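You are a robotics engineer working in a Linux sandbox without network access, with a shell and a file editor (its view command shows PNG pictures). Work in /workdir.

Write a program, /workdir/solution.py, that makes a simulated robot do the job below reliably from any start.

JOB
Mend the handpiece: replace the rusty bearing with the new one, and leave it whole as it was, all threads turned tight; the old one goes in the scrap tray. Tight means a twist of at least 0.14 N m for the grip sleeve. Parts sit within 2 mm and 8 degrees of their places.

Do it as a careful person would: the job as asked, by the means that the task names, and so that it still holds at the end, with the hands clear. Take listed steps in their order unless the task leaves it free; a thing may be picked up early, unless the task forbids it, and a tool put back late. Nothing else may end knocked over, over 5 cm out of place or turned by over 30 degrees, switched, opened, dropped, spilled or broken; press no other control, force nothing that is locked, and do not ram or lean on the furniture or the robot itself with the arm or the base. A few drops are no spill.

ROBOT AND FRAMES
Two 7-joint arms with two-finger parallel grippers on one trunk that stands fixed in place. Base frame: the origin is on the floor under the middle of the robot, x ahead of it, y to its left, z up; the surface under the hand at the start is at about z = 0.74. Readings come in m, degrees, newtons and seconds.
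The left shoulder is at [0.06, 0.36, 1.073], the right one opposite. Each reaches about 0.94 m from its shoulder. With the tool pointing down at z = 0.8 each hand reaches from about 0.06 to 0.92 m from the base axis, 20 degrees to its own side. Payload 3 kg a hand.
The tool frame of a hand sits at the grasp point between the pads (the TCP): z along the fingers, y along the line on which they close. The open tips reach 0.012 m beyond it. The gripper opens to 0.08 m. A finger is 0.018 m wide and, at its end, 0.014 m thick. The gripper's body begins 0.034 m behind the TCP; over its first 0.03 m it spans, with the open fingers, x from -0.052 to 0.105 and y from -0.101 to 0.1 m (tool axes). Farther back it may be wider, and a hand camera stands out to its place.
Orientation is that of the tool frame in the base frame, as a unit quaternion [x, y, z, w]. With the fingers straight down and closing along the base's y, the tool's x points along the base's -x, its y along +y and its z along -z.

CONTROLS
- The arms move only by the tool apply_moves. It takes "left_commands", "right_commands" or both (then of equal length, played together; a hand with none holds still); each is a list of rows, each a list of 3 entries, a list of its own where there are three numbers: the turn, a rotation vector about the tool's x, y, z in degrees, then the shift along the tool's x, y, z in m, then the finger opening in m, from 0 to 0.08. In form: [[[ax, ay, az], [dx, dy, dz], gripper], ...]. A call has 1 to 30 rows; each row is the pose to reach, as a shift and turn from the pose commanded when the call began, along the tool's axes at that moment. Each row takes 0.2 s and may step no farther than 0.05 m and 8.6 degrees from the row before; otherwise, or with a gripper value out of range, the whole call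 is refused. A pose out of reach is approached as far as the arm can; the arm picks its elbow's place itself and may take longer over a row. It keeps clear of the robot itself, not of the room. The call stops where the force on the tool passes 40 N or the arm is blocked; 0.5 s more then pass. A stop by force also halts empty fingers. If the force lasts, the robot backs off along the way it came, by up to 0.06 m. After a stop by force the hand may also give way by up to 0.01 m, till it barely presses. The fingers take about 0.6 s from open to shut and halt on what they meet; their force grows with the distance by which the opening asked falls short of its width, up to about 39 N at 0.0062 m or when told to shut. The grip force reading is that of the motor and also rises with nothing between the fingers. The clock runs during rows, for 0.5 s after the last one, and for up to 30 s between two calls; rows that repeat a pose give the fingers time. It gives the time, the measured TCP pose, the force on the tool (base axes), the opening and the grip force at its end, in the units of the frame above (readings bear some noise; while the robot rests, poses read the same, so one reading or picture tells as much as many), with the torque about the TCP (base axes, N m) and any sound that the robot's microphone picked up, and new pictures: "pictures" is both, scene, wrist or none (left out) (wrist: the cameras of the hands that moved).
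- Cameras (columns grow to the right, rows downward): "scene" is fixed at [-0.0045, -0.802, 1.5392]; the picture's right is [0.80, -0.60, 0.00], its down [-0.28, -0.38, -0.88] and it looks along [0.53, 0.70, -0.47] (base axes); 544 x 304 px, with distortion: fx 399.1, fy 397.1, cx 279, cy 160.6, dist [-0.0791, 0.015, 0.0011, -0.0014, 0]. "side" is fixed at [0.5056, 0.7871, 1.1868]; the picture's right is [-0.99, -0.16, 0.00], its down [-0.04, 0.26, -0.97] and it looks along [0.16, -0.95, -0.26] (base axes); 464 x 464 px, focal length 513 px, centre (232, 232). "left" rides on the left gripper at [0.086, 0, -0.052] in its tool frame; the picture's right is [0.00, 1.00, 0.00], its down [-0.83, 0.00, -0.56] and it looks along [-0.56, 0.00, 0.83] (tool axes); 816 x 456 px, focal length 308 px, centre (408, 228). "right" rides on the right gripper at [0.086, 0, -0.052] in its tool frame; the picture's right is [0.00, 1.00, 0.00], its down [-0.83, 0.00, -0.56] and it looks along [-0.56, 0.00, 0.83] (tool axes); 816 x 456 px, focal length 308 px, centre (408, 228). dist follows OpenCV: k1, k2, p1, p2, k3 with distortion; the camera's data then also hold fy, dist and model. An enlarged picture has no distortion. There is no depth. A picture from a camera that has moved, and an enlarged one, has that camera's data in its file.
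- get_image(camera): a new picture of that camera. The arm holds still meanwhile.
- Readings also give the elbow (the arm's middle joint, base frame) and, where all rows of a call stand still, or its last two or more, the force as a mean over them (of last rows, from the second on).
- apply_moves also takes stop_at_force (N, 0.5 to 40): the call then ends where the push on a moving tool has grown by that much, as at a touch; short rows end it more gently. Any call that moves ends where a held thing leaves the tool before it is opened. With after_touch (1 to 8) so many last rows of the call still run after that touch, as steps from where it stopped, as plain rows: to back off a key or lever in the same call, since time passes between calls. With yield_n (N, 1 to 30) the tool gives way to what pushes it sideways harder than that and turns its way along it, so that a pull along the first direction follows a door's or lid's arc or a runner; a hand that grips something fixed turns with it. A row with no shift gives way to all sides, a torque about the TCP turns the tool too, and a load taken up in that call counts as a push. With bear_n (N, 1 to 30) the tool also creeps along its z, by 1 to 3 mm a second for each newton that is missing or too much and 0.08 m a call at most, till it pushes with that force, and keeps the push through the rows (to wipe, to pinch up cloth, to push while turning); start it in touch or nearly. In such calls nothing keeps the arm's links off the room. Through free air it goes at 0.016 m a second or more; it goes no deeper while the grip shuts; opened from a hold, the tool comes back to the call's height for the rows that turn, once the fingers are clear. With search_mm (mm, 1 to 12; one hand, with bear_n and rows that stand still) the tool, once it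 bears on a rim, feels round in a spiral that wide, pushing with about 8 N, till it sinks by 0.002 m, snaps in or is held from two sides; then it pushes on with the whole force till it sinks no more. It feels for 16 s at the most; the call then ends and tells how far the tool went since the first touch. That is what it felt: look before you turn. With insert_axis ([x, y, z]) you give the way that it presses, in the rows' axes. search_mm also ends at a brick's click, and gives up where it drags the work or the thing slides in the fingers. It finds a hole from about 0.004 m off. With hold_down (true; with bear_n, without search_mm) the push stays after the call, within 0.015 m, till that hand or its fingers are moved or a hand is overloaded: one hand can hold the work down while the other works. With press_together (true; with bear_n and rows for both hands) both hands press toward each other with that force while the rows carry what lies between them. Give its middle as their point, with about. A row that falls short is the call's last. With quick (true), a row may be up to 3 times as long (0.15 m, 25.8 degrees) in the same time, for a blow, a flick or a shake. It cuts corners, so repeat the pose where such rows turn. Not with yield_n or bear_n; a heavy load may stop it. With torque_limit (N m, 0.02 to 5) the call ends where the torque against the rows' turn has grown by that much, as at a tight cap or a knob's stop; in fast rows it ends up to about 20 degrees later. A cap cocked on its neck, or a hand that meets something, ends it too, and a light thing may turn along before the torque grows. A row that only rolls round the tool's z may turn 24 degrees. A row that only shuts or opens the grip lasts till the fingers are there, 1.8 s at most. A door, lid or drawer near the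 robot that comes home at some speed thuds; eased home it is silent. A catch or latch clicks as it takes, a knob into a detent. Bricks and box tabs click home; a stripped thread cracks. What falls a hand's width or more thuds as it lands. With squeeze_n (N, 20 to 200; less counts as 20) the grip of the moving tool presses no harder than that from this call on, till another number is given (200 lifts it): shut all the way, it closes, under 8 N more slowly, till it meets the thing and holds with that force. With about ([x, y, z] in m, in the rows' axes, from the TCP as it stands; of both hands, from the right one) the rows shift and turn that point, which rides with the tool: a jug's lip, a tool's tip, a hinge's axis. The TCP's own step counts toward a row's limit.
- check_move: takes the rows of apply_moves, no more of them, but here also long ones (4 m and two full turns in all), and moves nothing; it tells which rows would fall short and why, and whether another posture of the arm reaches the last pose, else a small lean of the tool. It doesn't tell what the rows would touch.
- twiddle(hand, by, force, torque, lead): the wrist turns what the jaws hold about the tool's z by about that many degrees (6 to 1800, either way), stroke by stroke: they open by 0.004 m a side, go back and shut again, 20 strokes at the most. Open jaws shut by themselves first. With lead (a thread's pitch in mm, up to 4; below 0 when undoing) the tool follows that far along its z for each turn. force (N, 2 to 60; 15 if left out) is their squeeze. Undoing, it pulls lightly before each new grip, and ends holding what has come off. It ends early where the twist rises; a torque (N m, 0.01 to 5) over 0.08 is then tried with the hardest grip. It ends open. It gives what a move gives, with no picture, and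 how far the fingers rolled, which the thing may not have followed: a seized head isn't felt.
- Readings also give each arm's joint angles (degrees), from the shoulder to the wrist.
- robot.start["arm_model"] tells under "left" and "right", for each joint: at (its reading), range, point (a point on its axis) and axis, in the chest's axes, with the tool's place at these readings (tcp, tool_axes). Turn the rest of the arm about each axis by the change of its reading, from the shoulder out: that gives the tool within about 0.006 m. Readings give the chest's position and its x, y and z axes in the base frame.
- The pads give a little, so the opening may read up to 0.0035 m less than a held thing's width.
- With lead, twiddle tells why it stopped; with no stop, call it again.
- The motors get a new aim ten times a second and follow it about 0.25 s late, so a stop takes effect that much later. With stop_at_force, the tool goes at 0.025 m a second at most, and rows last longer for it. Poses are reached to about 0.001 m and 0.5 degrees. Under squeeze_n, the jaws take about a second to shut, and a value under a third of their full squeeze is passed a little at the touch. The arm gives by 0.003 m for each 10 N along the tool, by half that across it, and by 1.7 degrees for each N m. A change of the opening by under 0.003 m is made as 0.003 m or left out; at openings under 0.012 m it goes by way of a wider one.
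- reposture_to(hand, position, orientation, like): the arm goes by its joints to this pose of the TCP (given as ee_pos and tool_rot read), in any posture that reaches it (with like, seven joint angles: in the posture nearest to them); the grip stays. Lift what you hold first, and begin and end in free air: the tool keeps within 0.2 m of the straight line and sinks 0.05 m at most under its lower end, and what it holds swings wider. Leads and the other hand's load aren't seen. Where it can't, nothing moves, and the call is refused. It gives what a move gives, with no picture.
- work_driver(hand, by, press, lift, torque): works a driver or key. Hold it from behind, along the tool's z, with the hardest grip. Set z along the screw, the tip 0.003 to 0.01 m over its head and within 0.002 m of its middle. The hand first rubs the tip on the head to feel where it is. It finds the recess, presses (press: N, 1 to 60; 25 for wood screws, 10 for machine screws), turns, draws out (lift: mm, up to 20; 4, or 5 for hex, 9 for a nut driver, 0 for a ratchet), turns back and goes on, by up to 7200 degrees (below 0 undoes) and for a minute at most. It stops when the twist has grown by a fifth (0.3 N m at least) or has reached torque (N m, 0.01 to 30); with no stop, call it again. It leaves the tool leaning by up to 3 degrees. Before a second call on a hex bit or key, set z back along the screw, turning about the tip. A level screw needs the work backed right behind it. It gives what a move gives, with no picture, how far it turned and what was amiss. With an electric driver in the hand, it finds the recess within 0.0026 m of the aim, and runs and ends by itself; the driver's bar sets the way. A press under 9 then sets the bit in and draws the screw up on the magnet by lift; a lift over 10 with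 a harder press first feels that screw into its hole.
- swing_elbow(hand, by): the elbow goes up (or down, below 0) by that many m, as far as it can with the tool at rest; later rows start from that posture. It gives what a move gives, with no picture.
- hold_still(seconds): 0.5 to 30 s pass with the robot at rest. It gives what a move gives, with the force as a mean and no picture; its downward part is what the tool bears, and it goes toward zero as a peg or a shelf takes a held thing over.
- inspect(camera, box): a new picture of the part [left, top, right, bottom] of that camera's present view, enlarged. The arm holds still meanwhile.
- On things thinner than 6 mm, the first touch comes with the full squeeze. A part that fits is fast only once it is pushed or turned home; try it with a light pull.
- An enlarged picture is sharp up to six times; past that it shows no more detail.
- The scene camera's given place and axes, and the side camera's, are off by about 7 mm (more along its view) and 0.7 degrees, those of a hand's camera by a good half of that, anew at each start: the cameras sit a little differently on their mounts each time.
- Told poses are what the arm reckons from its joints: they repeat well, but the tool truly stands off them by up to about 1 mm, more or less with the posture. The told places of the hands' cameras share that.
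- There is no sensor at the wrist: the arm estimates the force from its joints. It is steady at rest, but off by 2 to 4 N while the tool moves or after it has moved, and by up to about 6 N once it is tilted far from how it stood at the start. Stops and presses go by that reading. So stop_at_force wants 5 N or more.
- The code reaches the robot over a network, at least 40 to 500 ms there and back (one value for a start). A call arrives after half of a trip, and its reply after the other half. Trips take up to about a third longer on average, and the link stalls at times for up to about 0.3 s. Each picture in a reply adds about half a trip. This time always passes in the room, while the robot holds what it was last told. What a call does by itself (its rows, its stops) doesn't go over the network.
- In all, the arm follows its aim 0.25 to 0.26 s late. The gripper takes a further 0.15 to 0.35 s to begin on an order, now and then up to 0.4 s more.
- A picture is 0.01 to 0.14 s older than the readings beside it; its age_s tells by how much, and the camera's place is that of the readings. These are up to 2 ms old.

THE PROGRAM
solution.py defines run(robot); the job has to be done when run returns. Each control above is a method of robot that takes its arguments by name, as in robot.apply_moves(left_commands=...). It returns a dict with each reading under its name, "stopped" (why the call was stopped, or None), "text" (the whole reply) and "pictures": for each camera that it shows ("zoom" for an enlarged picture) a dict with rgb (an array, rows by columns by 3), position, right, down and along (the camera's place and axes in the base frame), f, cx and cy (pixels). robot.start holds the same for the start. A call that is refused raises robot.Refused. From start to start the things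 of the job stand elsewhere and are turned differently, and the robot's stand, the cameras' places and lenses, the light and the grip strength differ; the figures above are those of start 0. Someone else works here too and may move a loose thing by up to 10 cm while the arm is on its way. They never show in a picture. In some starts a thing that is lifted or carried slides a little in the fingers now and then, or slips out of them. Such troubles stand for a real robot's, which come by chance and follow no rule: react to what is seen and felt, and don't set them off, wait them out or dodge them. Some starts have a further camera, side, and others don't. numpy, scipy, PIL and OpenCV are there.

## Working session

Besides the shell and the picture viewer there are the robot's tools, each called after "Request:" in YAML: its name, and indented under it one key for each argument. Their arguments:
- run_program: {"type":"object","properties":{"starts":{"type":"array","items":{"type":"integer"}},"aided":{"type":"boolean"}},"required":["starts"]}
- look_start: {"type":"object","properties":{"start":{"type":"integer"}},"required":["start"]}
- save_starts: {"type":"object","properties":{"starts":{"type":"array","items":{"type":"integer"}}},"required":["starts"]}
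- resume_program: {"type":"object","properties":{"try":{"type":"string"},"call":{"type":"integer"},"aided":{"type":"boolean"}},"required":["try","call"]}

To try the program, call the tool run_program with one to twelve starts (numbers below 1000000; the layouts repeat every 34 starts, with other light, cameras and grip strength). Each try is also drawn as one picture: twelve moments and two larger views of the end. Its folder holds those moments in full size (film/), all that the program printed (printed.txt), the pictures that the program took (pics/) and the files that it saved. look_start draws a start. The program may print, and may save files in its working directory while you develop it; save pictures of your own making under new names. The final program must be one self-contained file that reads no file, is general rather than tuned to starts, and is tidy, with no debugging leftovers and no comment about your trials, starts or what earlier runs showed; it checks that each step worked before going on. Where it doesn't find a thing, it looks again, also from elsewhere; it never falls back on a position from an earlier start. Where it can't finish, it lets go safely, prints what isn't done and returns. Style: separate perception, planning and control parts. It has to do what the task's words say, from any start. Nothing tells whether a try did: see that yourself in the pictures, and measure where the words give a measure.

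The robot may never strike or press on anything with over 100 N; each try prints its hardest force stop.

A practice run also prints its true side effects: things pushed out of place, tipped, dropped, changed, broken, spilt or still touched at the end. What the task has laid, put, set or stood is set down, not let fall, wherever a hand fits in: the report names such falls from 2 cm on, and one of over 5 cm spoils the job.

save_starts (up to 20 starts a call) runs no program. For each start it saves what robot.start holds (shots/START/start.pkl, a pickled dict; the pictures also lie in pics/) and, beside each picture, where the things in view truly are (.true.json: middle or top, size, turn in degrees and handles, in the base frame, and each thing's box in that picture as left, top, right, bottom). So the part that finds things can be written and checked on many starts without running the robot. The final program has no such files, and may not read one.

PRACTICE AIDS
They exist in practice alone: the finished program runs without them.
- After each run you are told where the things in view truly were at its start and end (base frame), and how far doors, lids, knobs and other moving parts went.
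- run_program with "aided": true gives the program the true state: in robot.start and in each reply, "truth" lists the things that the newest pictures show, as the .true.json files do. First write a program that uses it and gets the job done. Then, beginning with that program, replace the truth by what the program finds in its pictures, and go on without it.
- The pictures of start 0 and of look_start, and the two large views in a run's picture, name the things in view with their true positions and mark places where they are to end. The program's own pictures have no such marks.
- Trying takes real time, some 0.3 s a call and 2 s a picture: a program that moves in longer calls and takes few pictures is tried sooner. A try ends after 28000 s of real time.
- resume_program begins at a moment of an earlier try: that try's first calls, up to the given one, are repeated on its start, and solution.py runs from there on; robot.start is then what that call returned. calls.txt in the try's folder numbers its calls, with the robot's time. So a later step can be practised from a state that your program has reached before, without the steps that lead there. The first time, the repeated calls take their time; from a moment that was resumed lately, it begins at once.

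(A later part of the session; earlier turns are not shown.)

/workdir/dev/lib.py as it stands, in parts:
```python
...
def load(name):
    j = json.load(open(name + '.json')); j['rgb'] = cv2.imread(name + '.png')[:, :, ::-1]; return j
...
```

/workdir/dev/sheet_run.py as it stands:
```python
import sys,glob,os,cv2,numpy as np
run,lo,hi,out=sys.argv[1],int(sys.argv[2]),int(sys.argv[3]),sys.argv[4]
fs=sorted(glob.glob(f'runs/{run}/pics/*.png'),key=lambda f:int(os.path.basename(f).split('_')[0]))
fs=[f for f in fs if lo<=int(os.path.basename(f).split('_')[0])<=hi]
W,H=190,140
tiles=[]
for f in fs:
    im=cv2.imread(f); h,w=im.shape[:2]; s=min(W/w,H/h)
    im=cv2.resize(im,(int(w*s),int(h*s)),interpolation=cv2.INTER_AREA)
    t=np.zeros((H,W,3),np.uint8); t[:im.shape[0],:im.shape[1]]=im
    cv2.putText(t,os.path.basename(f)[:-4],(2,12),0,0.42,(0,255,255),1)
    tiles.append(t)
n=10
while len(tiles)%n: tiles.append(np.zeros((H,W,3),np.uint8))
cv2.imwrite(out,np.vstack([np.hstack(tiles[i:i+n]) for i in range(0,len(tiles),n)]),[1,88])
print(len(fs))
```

View /workdir/v/s141.jpg

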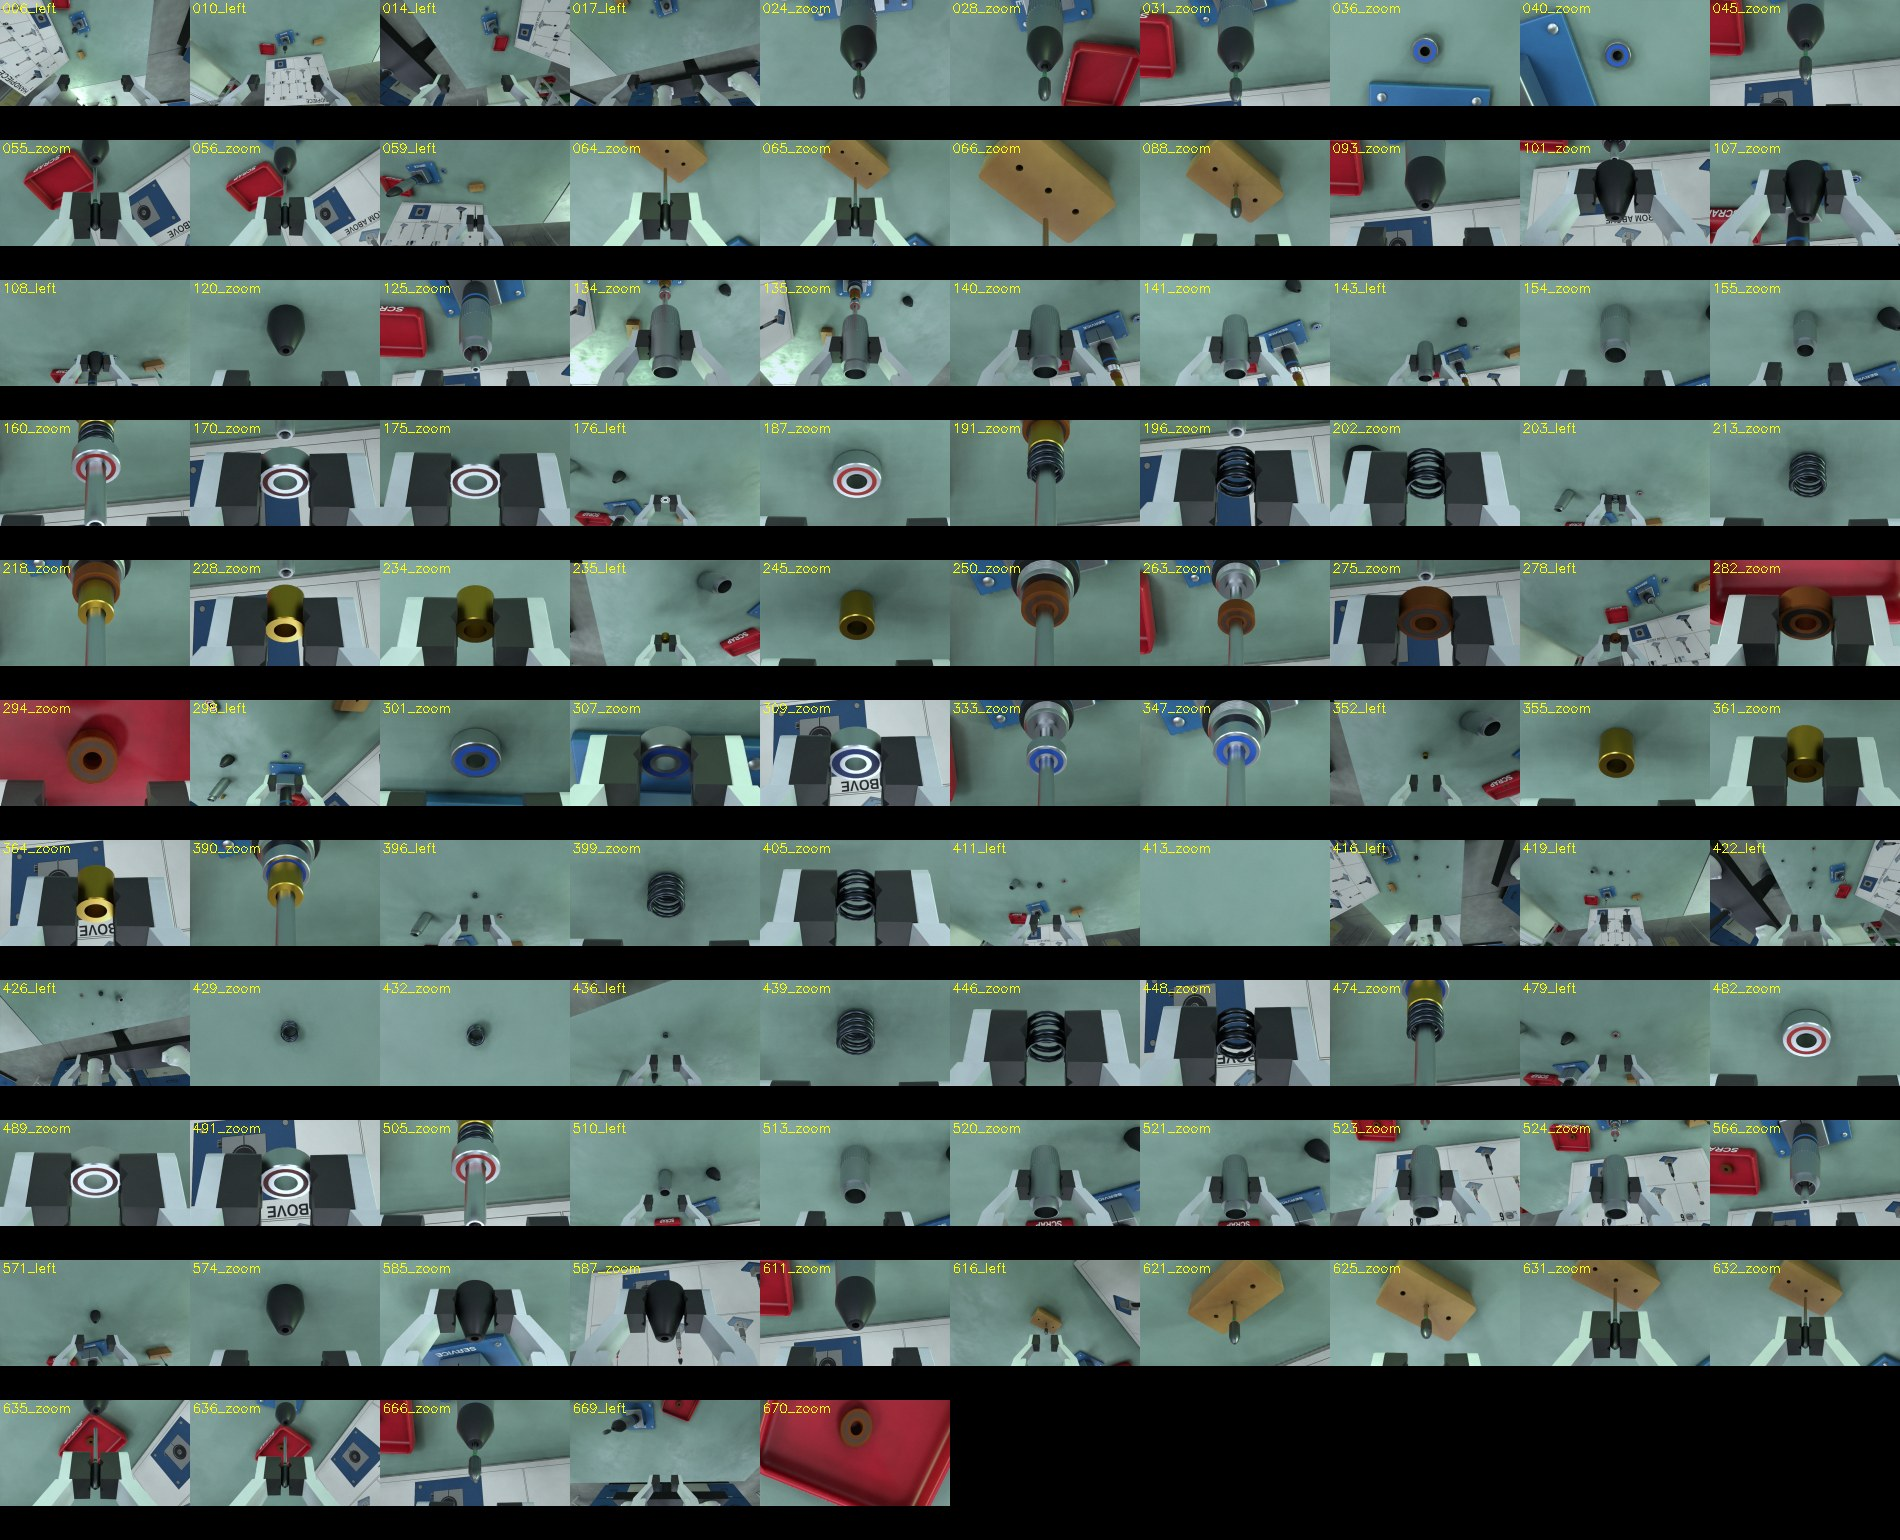

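View /workdir/v/s143.jpg

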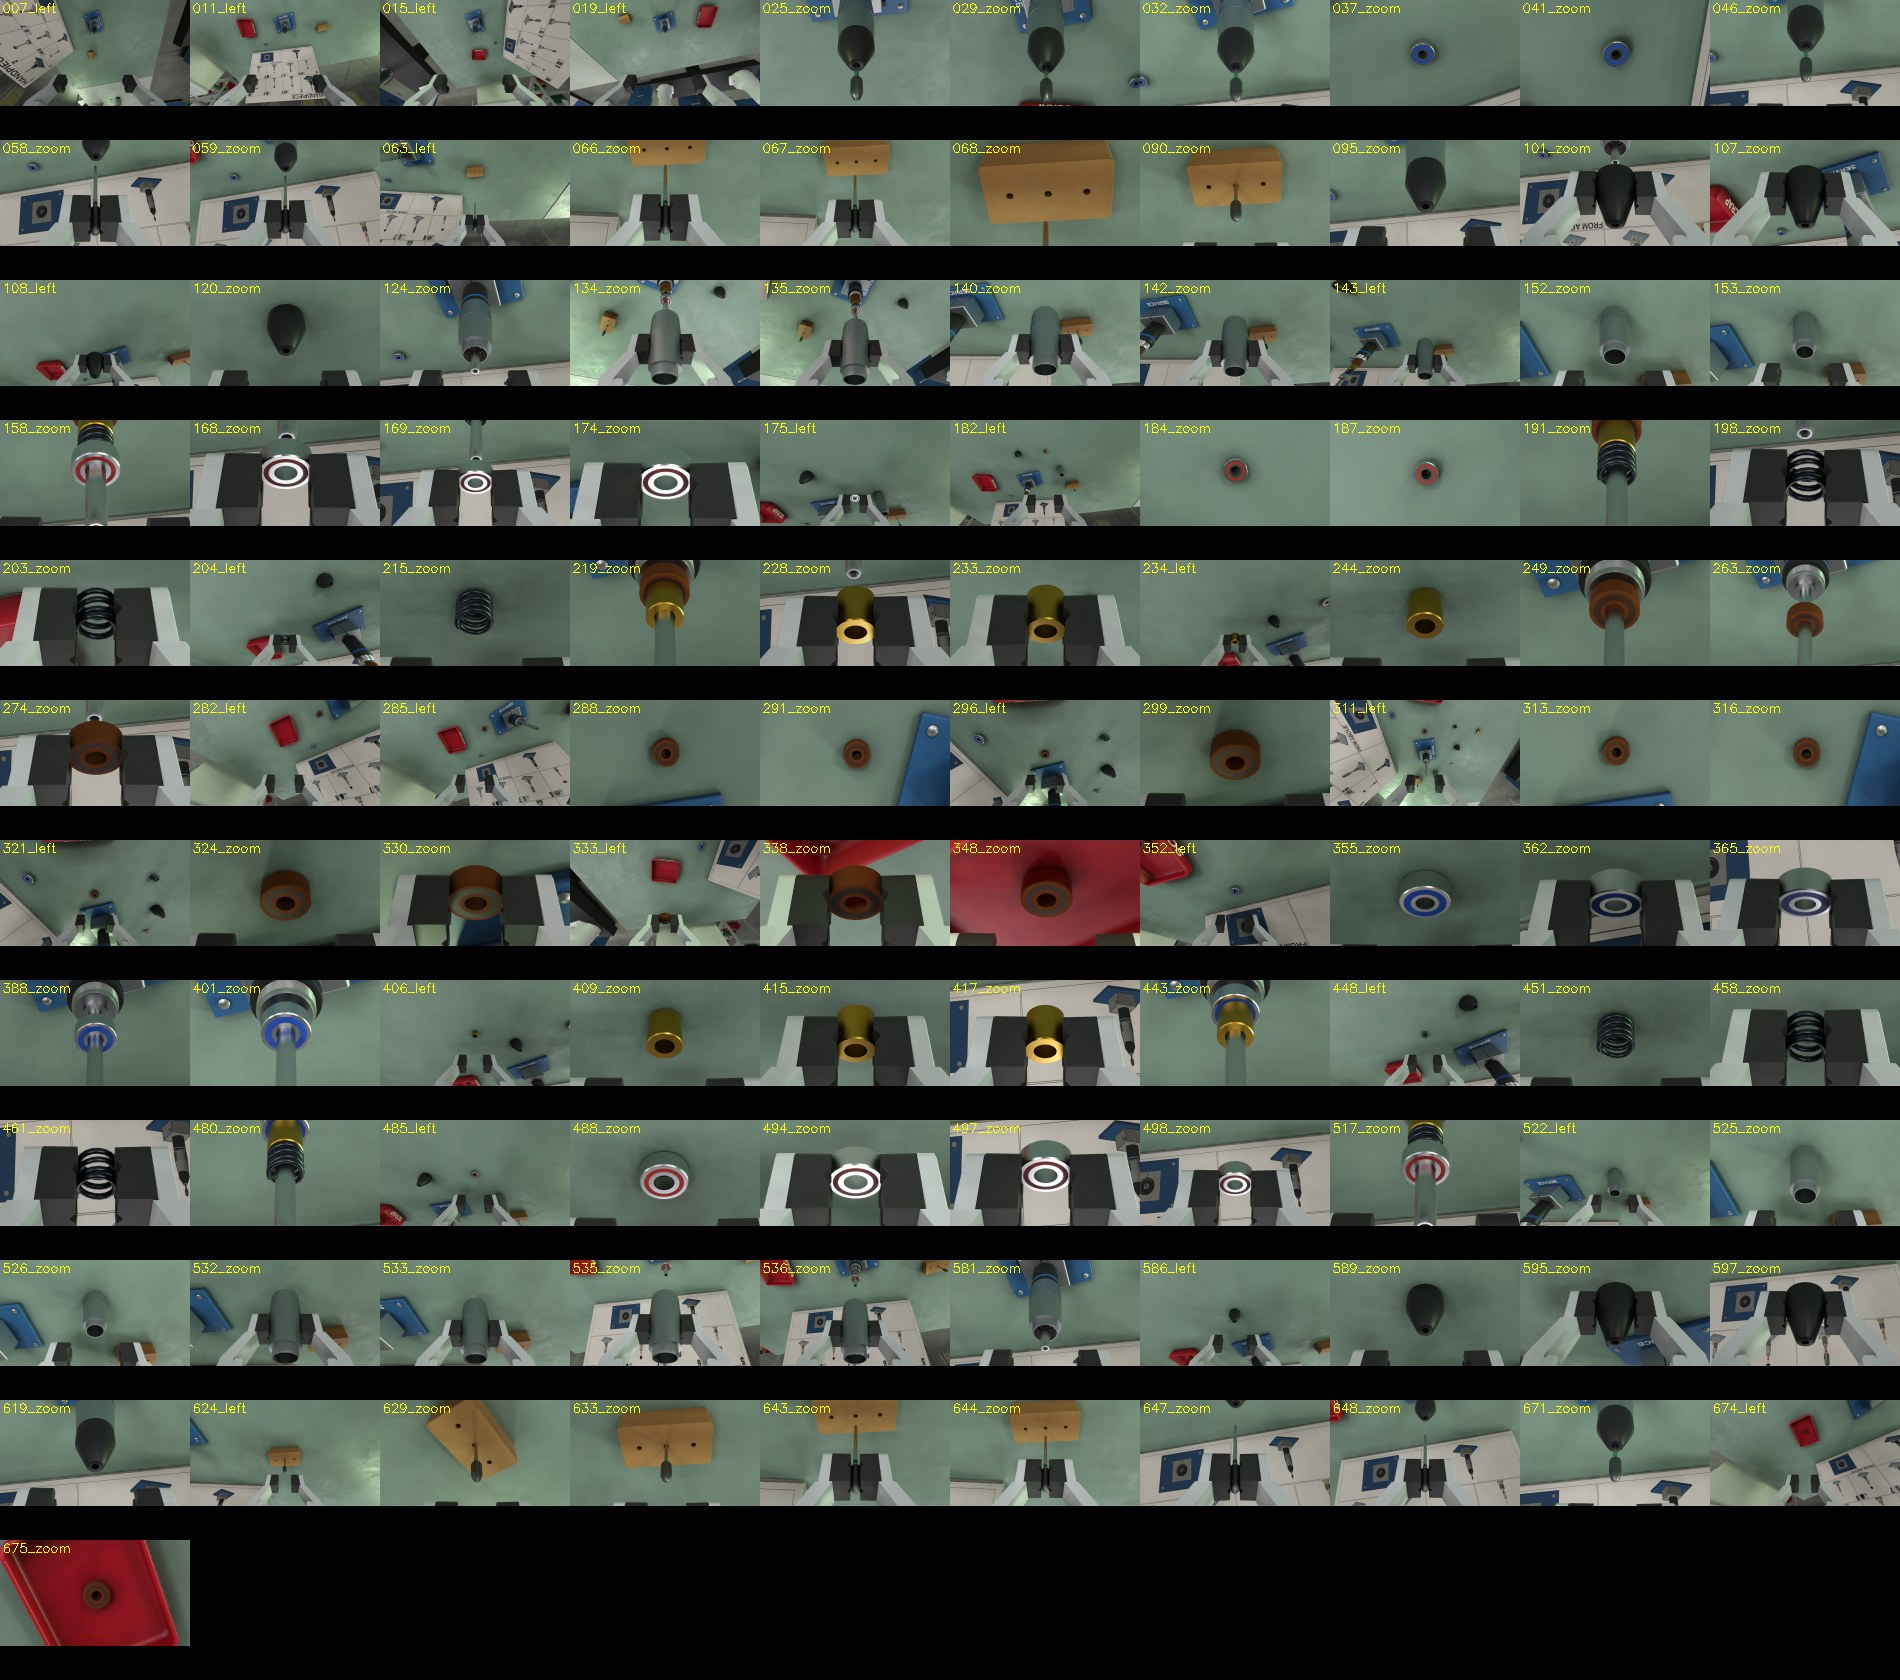

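```bash
cd /workdir && sed -i 's/W,H=190,140/W,H=160,92/; s/^n=10/n=12/' dev/sheet_run.py && for s in 133 134 135 136 137 138 139 142 144; do python3 dev/sheet_run.py 064_start$s 40 9999 v/s$s.jpg; done | tr '\n' ' '
python3 - <<'EOF'
import cv2,numpy as np
for name,ss in (('a',(134,136)),('b',(144,139)),('c',(133,135)),('d',(137,138)),('e',(142,))):
    ims=[]
    for s in ss:
        im=cv2.imread(f'/workdir/v/s{s}.jpg'); bar=np.full((24,im.shape[1],3),255,np.uint8)
        cv2.putText(bar,f'start {s}',(4,18),0,0.6,(0,0,0),2); ims+=[bar,im]
    cv2.imwrite(f'/workdir/v/pair_{name}.jpg',np.vstack(ims),[1,88])
EOF
```

```text
82 94 84 93 87 87 88 84 94 
```

View /workdir/v/pair_a.jpg

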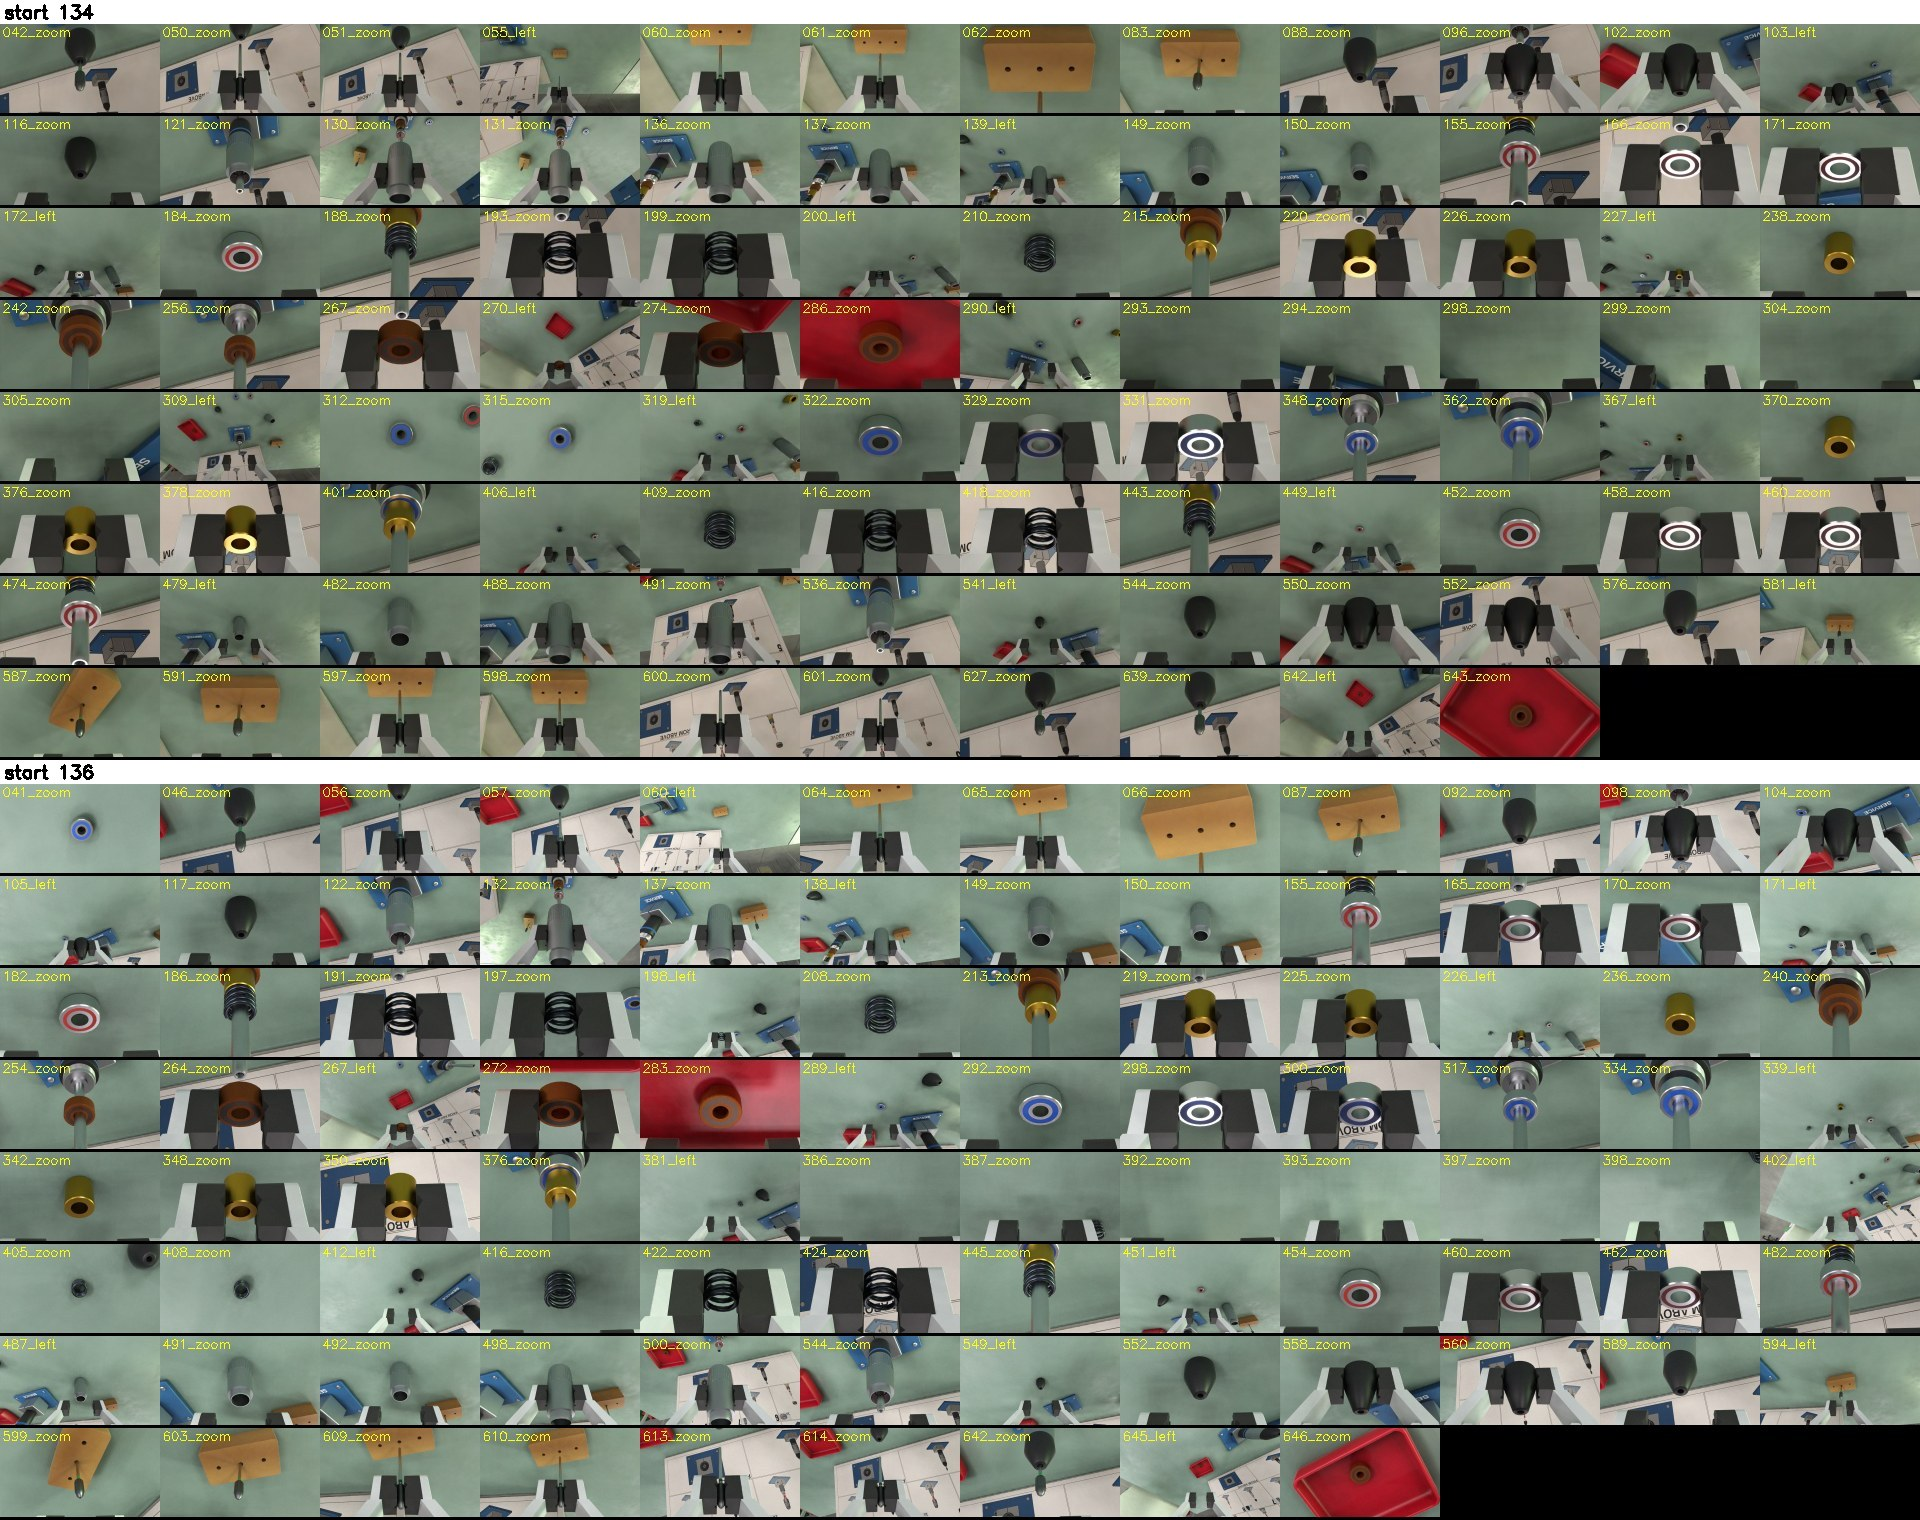

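View /workdir/v/pair_b.jpg

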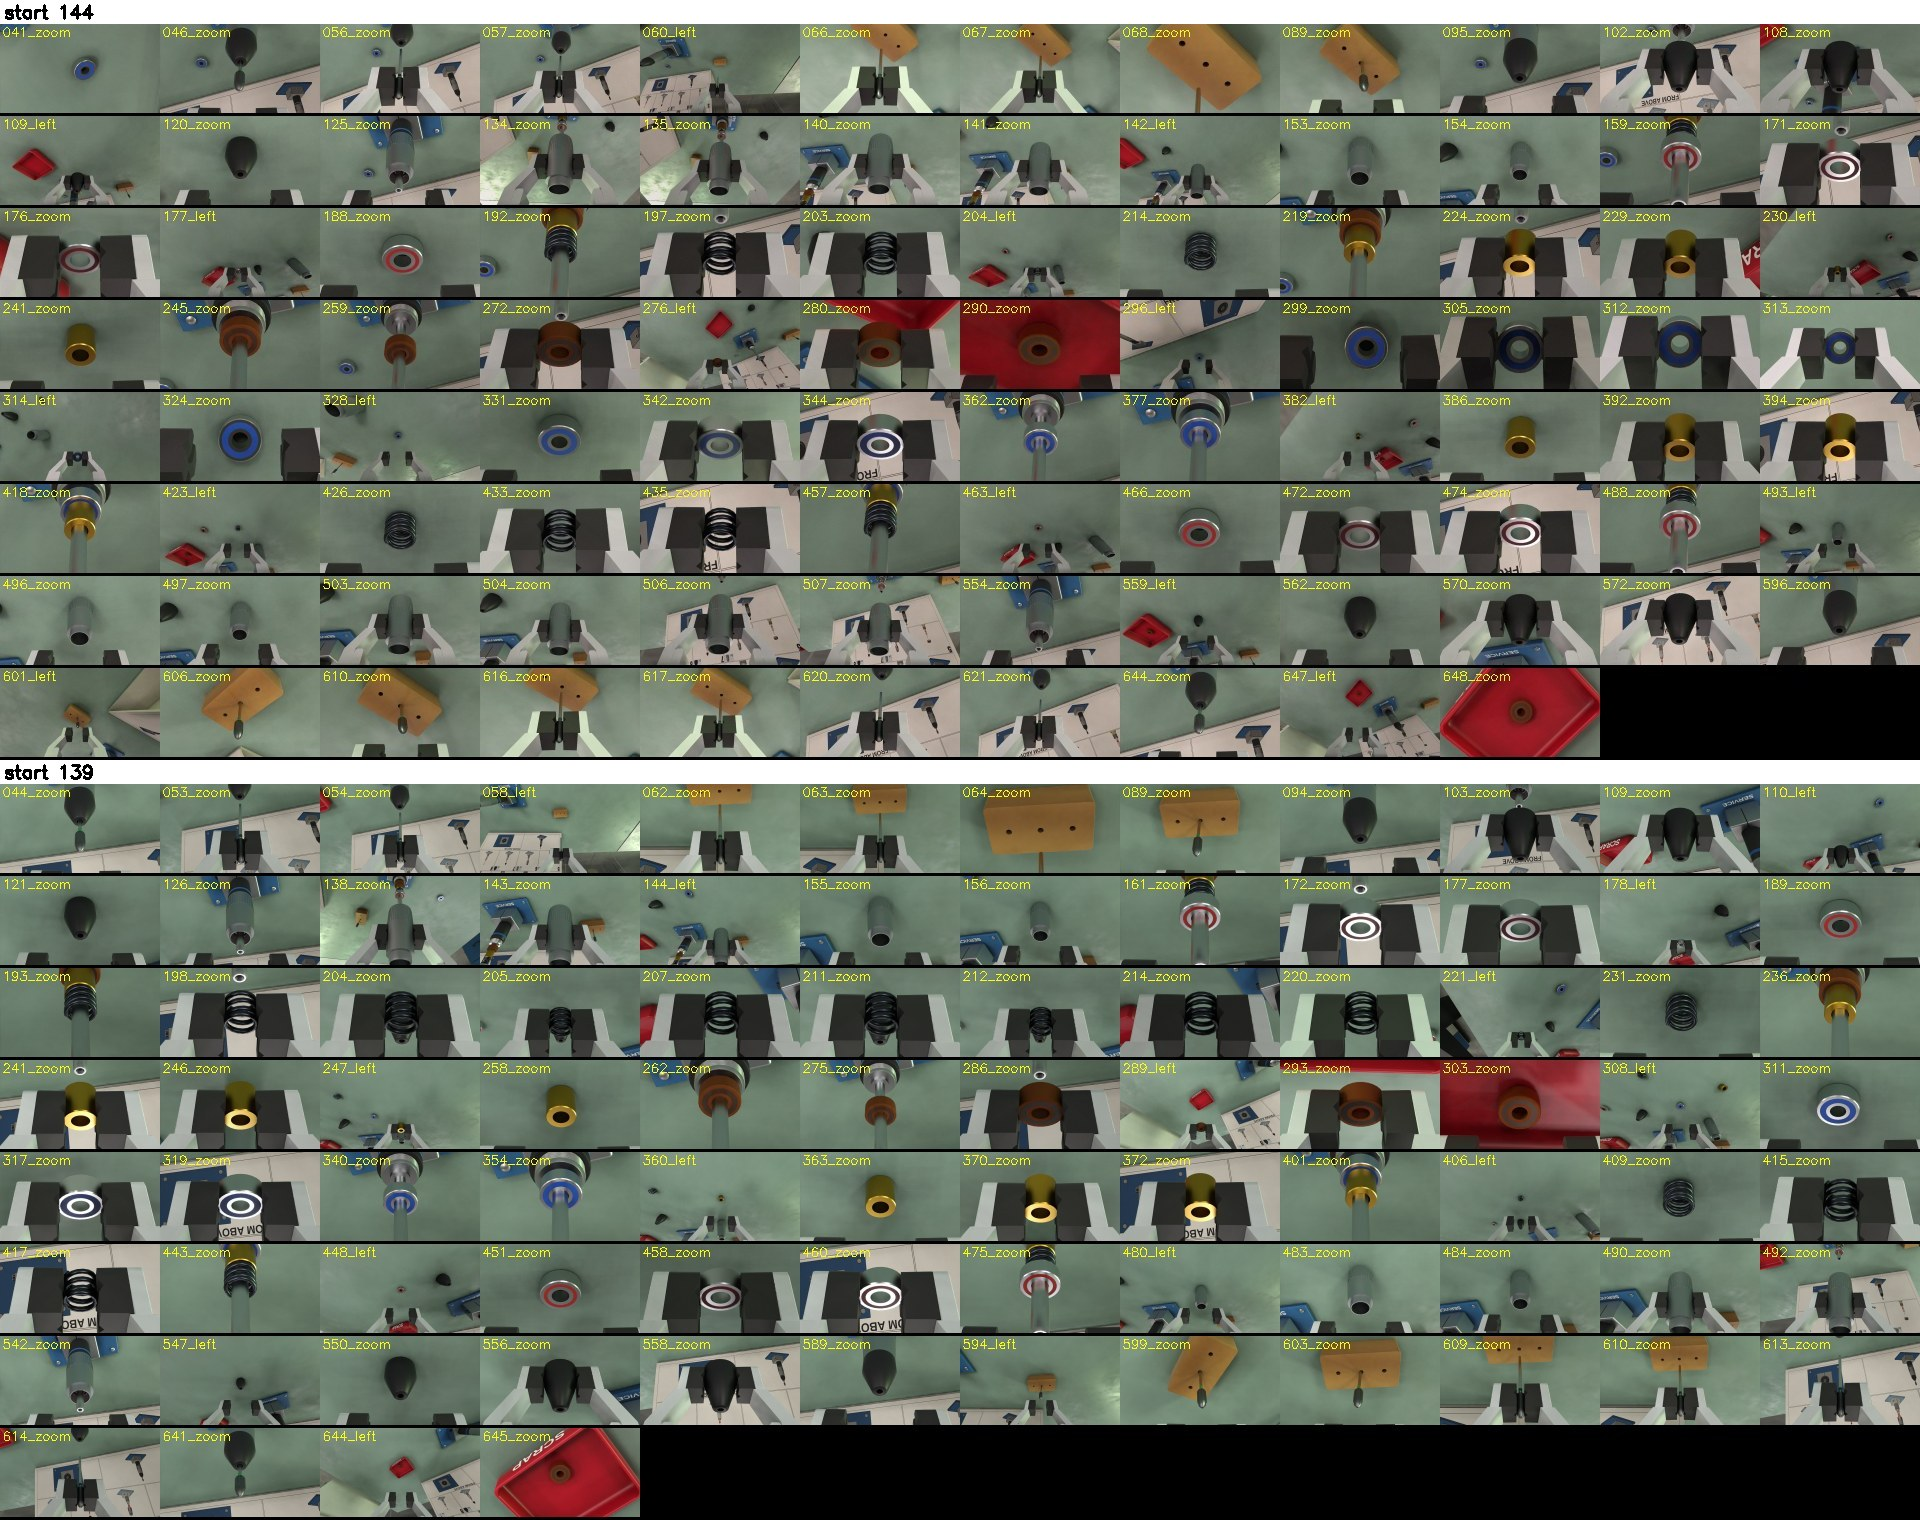

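```bash
cd /workdir && grep -n "twiddle" -A22 dev/src/50_control.py | sed -n 1,40p; for d in runs/063_start* runs/062_start*; do echo "== $d"; grep -i "twiddle" $d/log.txt | cut -c1-330; done | head -50
```

```text
247:    def twiddle_until(self, news, **options):
248-        """Turn the held part on its thread, stroke by stroke.  Returns whether it ended with the awaited news."""
249-        for _ in range(4):
250:            self.read(self.call('twiddle', hand=self.side, force=30, **options))
251-            self.trust_reading()
252-            self.opening = 0.0 if self.width < self.hold.part.width + 0.001 else min(self.width, 0.08)
253-            if news in (self.stopped or ''):
254-                return True
255-        return False
== runs/063_start117
== runs/063_start131
== runs/063_start132
== runs/062_start117
== runs/062_start12
== runs/062_start123
== runs/062_start125
== runs/062_start127
== runs/062_start128
== runs/062_start129
== runs/062_start130
```

```bash
cd /workdir && for s in 133 134 135 136 137 138 139 140 141 142 143 144; do echo "$s: $(grep -B1 twiddle runs/064_start$s/calls.txt | awk '/twiddle/{printf "c%s %.0fs  ", $1, $2-p} !/--/{p=$2}')"; done; cat dev/sm.py | head -40; tail -5 runs/063_start131/log.txt | cut -c1-600
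```

```text
133: c110 74s  c111 32s  c462 74s  
134: c103 74s  c104 32s  c483 74s  
135: c104 73s  c105 31s  c471 73s  
136: c103 73s  c104 32s  c489 74s  
137: c101 66s  c102 18s  c462 65s  c463 24s  
138: c109 72s  c110 31s  c469 72s  
139: c110 74s  c111 32s  c490 73s  
140: c105 66s  c106 32s  c646 74s  
141: c106 66s  c107 32s  c512 73s  
142: c103 74s  c104 45s  c465 74s  
143: c105 73s  c106 32s  c526 73s  
144: c105 73s  c106 32s  c500 73s  
import glob, re, sys
for lg in sorted(sum((glob.glob('/workdir/runs/%s*/log.txt' % a) for a in sys.argv[1:]), [])):
    out = []; want = False
    for l in open(lg):
        c = l.split()[1]
        m = re.search(r'TEST DROP (.*) row', l)
        if m: out.append('%s D:%s' % (c, m.group(1).split()[-1]))
        m = re.search(r'TROUBLE in (\S+) : (.*)', l)
        if m:
            t = m.group(2)
            t = 'SLIP' if 'held thing left' in t else re.sub(r'^the |grip |nose |where it should', '', t)[:44].strip()
            out.append('%s %s' % (c, t))
        if 'END' in l: out.append(c + ' END')
    print(lg.split('/')[-2][4:] + ':', '; '.join(out))
1051.3 c558 > check_scrapped rusty bearing
1055.2 c562     fit o075 rusty bearing sup 0.91 seen 1.00 at [ 0.7512 -0.0923  0.744 ] lean 0.0 err [ 1.2 -0.3  0.5] tilt 0
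1055.2 c562  > scrap rusty bearing
1055.2 c562 > release 
1063.3 c565 END
```

```bash
cd /workdir && f=$(ls shots/*/pics/*.true.json start0/pics/*.true.json 2>/dev/null | head -1); echo $f; python3 -c "
import json,sys
d=json.load(open('$f')); print(json.dumps(d)[:700])"; grep -h -i "come off\|torque asked" runs/06[23]*/log.txt | cut -c1-300 | head -8; ls runs/064_start137/pics runs/064_start142/pics | grep png | tr '\n' ' ' | sed 's/.png//g' | cut -c1-2200
```

```text
shots/0/pics/000_left.true.json
{"time_s": 0.0, "things": [{"name": "bearing", "centre": [0.598, -0.032, 0.743], "size": [0.017, 0.017, 0.007], "yaw": -76.0, "tilt": 0, "foot_top_z": [0.74, 0.747], "box": [218, 144, 232, 157]}, {"name": "grip sleeve", "centre": [0.69, 0.07, 0.842], "size": [0.027, 0.027, 0.054], "yaw": -90.0, "tilt": 0, "foot_top_z": [0.815, 0.869], "box": [272, 220, 300, 249]}, {"name": "nose cone", "centre": [0.69, 0.07, 0.877], "size": [0.023, 0.023, 0.027], "yaw": -90.0, "tilt": 0, "foot_top_z": [0.863, 0.89], "box": [269, 240, 289, 262]}, {"name": "grinding bur", "centre": [0.69, 0.07, 0.892], "size": [0.006, 0.006, 0.048], "yaw": -90.0, "tilt": 0, "foot_top_z": [0.868, 0.917], "box": [264, 259, 274, 
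 280.3 c105     ! ['fingers rolled: -360.0', 'stopped: it has come off its thread and is still held']
1167.7 c519     ! ['fingers rolled: 1069.0', 'stopped: the twist at the wrist rose to the torque asked for']
 263.8 c122     ! ['fingers rolled: -360.0', 'stopped: it has come off its thread and is still held']
 939.7 c455     ! ['fingers rolled: 1059.0', 'stopped: the twist at the wrist rose to the torque asked for']
 273.9 c106     ! ['fingers rolled: -350.0', 'stopped: it has come off its thread and is still held']
1035.6 c456     ! ['fingers rolled: 1058.0', 'stopped: the twist at the wrist rose to the torque asked for']
 258.1 c105     ! ['fingers rolled: -360.0', 'stopped: it has come off its thread and is still held']
1065.1 c482     ! ['fingers rolled: 1079.0', 'stopped: the twist at the wrist rose to the torque asked for']
000_left 000_right 000_scene 000_side 006_right 010_right 014_right 018_right 022_zoom 026_zoom 030_zoom 034_zoom 038_zoom 043_zoom 051_zoom 052_zoom 056_right 059_zoom 060_zoom 062_zoom 084_zoom 090_zoom 096_zoom 102_zoom 103_right 114_zoom 119_zoom 129_zoom 130_zoom 137_zoom 138_zoom 139_right 150_zoom 154_zoom 164_zoom 169_zoom 170_right 181_zoom 185_zoom 191_zoom 192_zoom 197_zoom 198_zoom 199_right 210_zoom 214_zoom 223_zoom 228_zoom 229_right 241_zoom 245_zoom 258_zoom 270_zoom 273_right 278_zoom 289_zoom 293_right 296_zoom 303_zoom 305_zoom 327_zoom 340_zoom 345_right 348_zoom 354_zoom 357_zoom 379_zoom 385_right 388_zoom 389_zoom 395_zoom 396_zoom 398_zoom 399_zoom 421_zoom 426_right 429_zoom 435_zoom 437_zoom 452_zoom 457_right 460_zoom 467_zoom 469_zoom 516_zoom 521_right 524_zoom 531_zoom 533_zoom 560_zoom 565_right 570_zoom 575_zoom 582_zoom 583_zoom 585_zoom 586_zoom 609_zoom 612_right 613_zoom 000_left 000_right 000_scene 000_side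 006_left 010_left 014_left 018_left 022_zoom 026_zoom 030_zoom 035_zoom 039_zoom 044_zoom 056_zoom 057_zoom 061_left 065_zoom 066_zoom 067_zoom 089_zoom 094_zoom 101_zoom 106_zoom 108_left 119_zoom 124_zoom 134_zoom 135_zoom 140_zoom 142_left 152_zoom 153_zoom 158_zoom 168_zoom 173_zoom 174_left 185_zoom 189_zoom 197_zoom 202_zoom 203_left 214_zoom 218_zoom 223_zoom 229_zoom 230_left 240_zoom 245_zoom 258_zoom 268_zoom 269_zoom 272_left 277_zoom 287_zoom 293_left 296_zoom 302_zoom 304_zoom 327_zoom 342_zoom 347_left 350_zoom 356_zoom 358_zoom 382_zoom 387_left 390_zoom 397_zoom 399_zoom 420_zoom 426_left 429_zoom 435_zoom 437_zoom 457_zoom 462_left 465_zoom 472_zoom 474_zoom 475_zoom 521_zoom 526_left 529_zoom 535_zoom 537_zoom 565_zoom 570_left 575_zoom 579_zoom 590_zoom 592_zoom 595_zoom 596_zoom 623_zoom 626_left 627_zoom 
```

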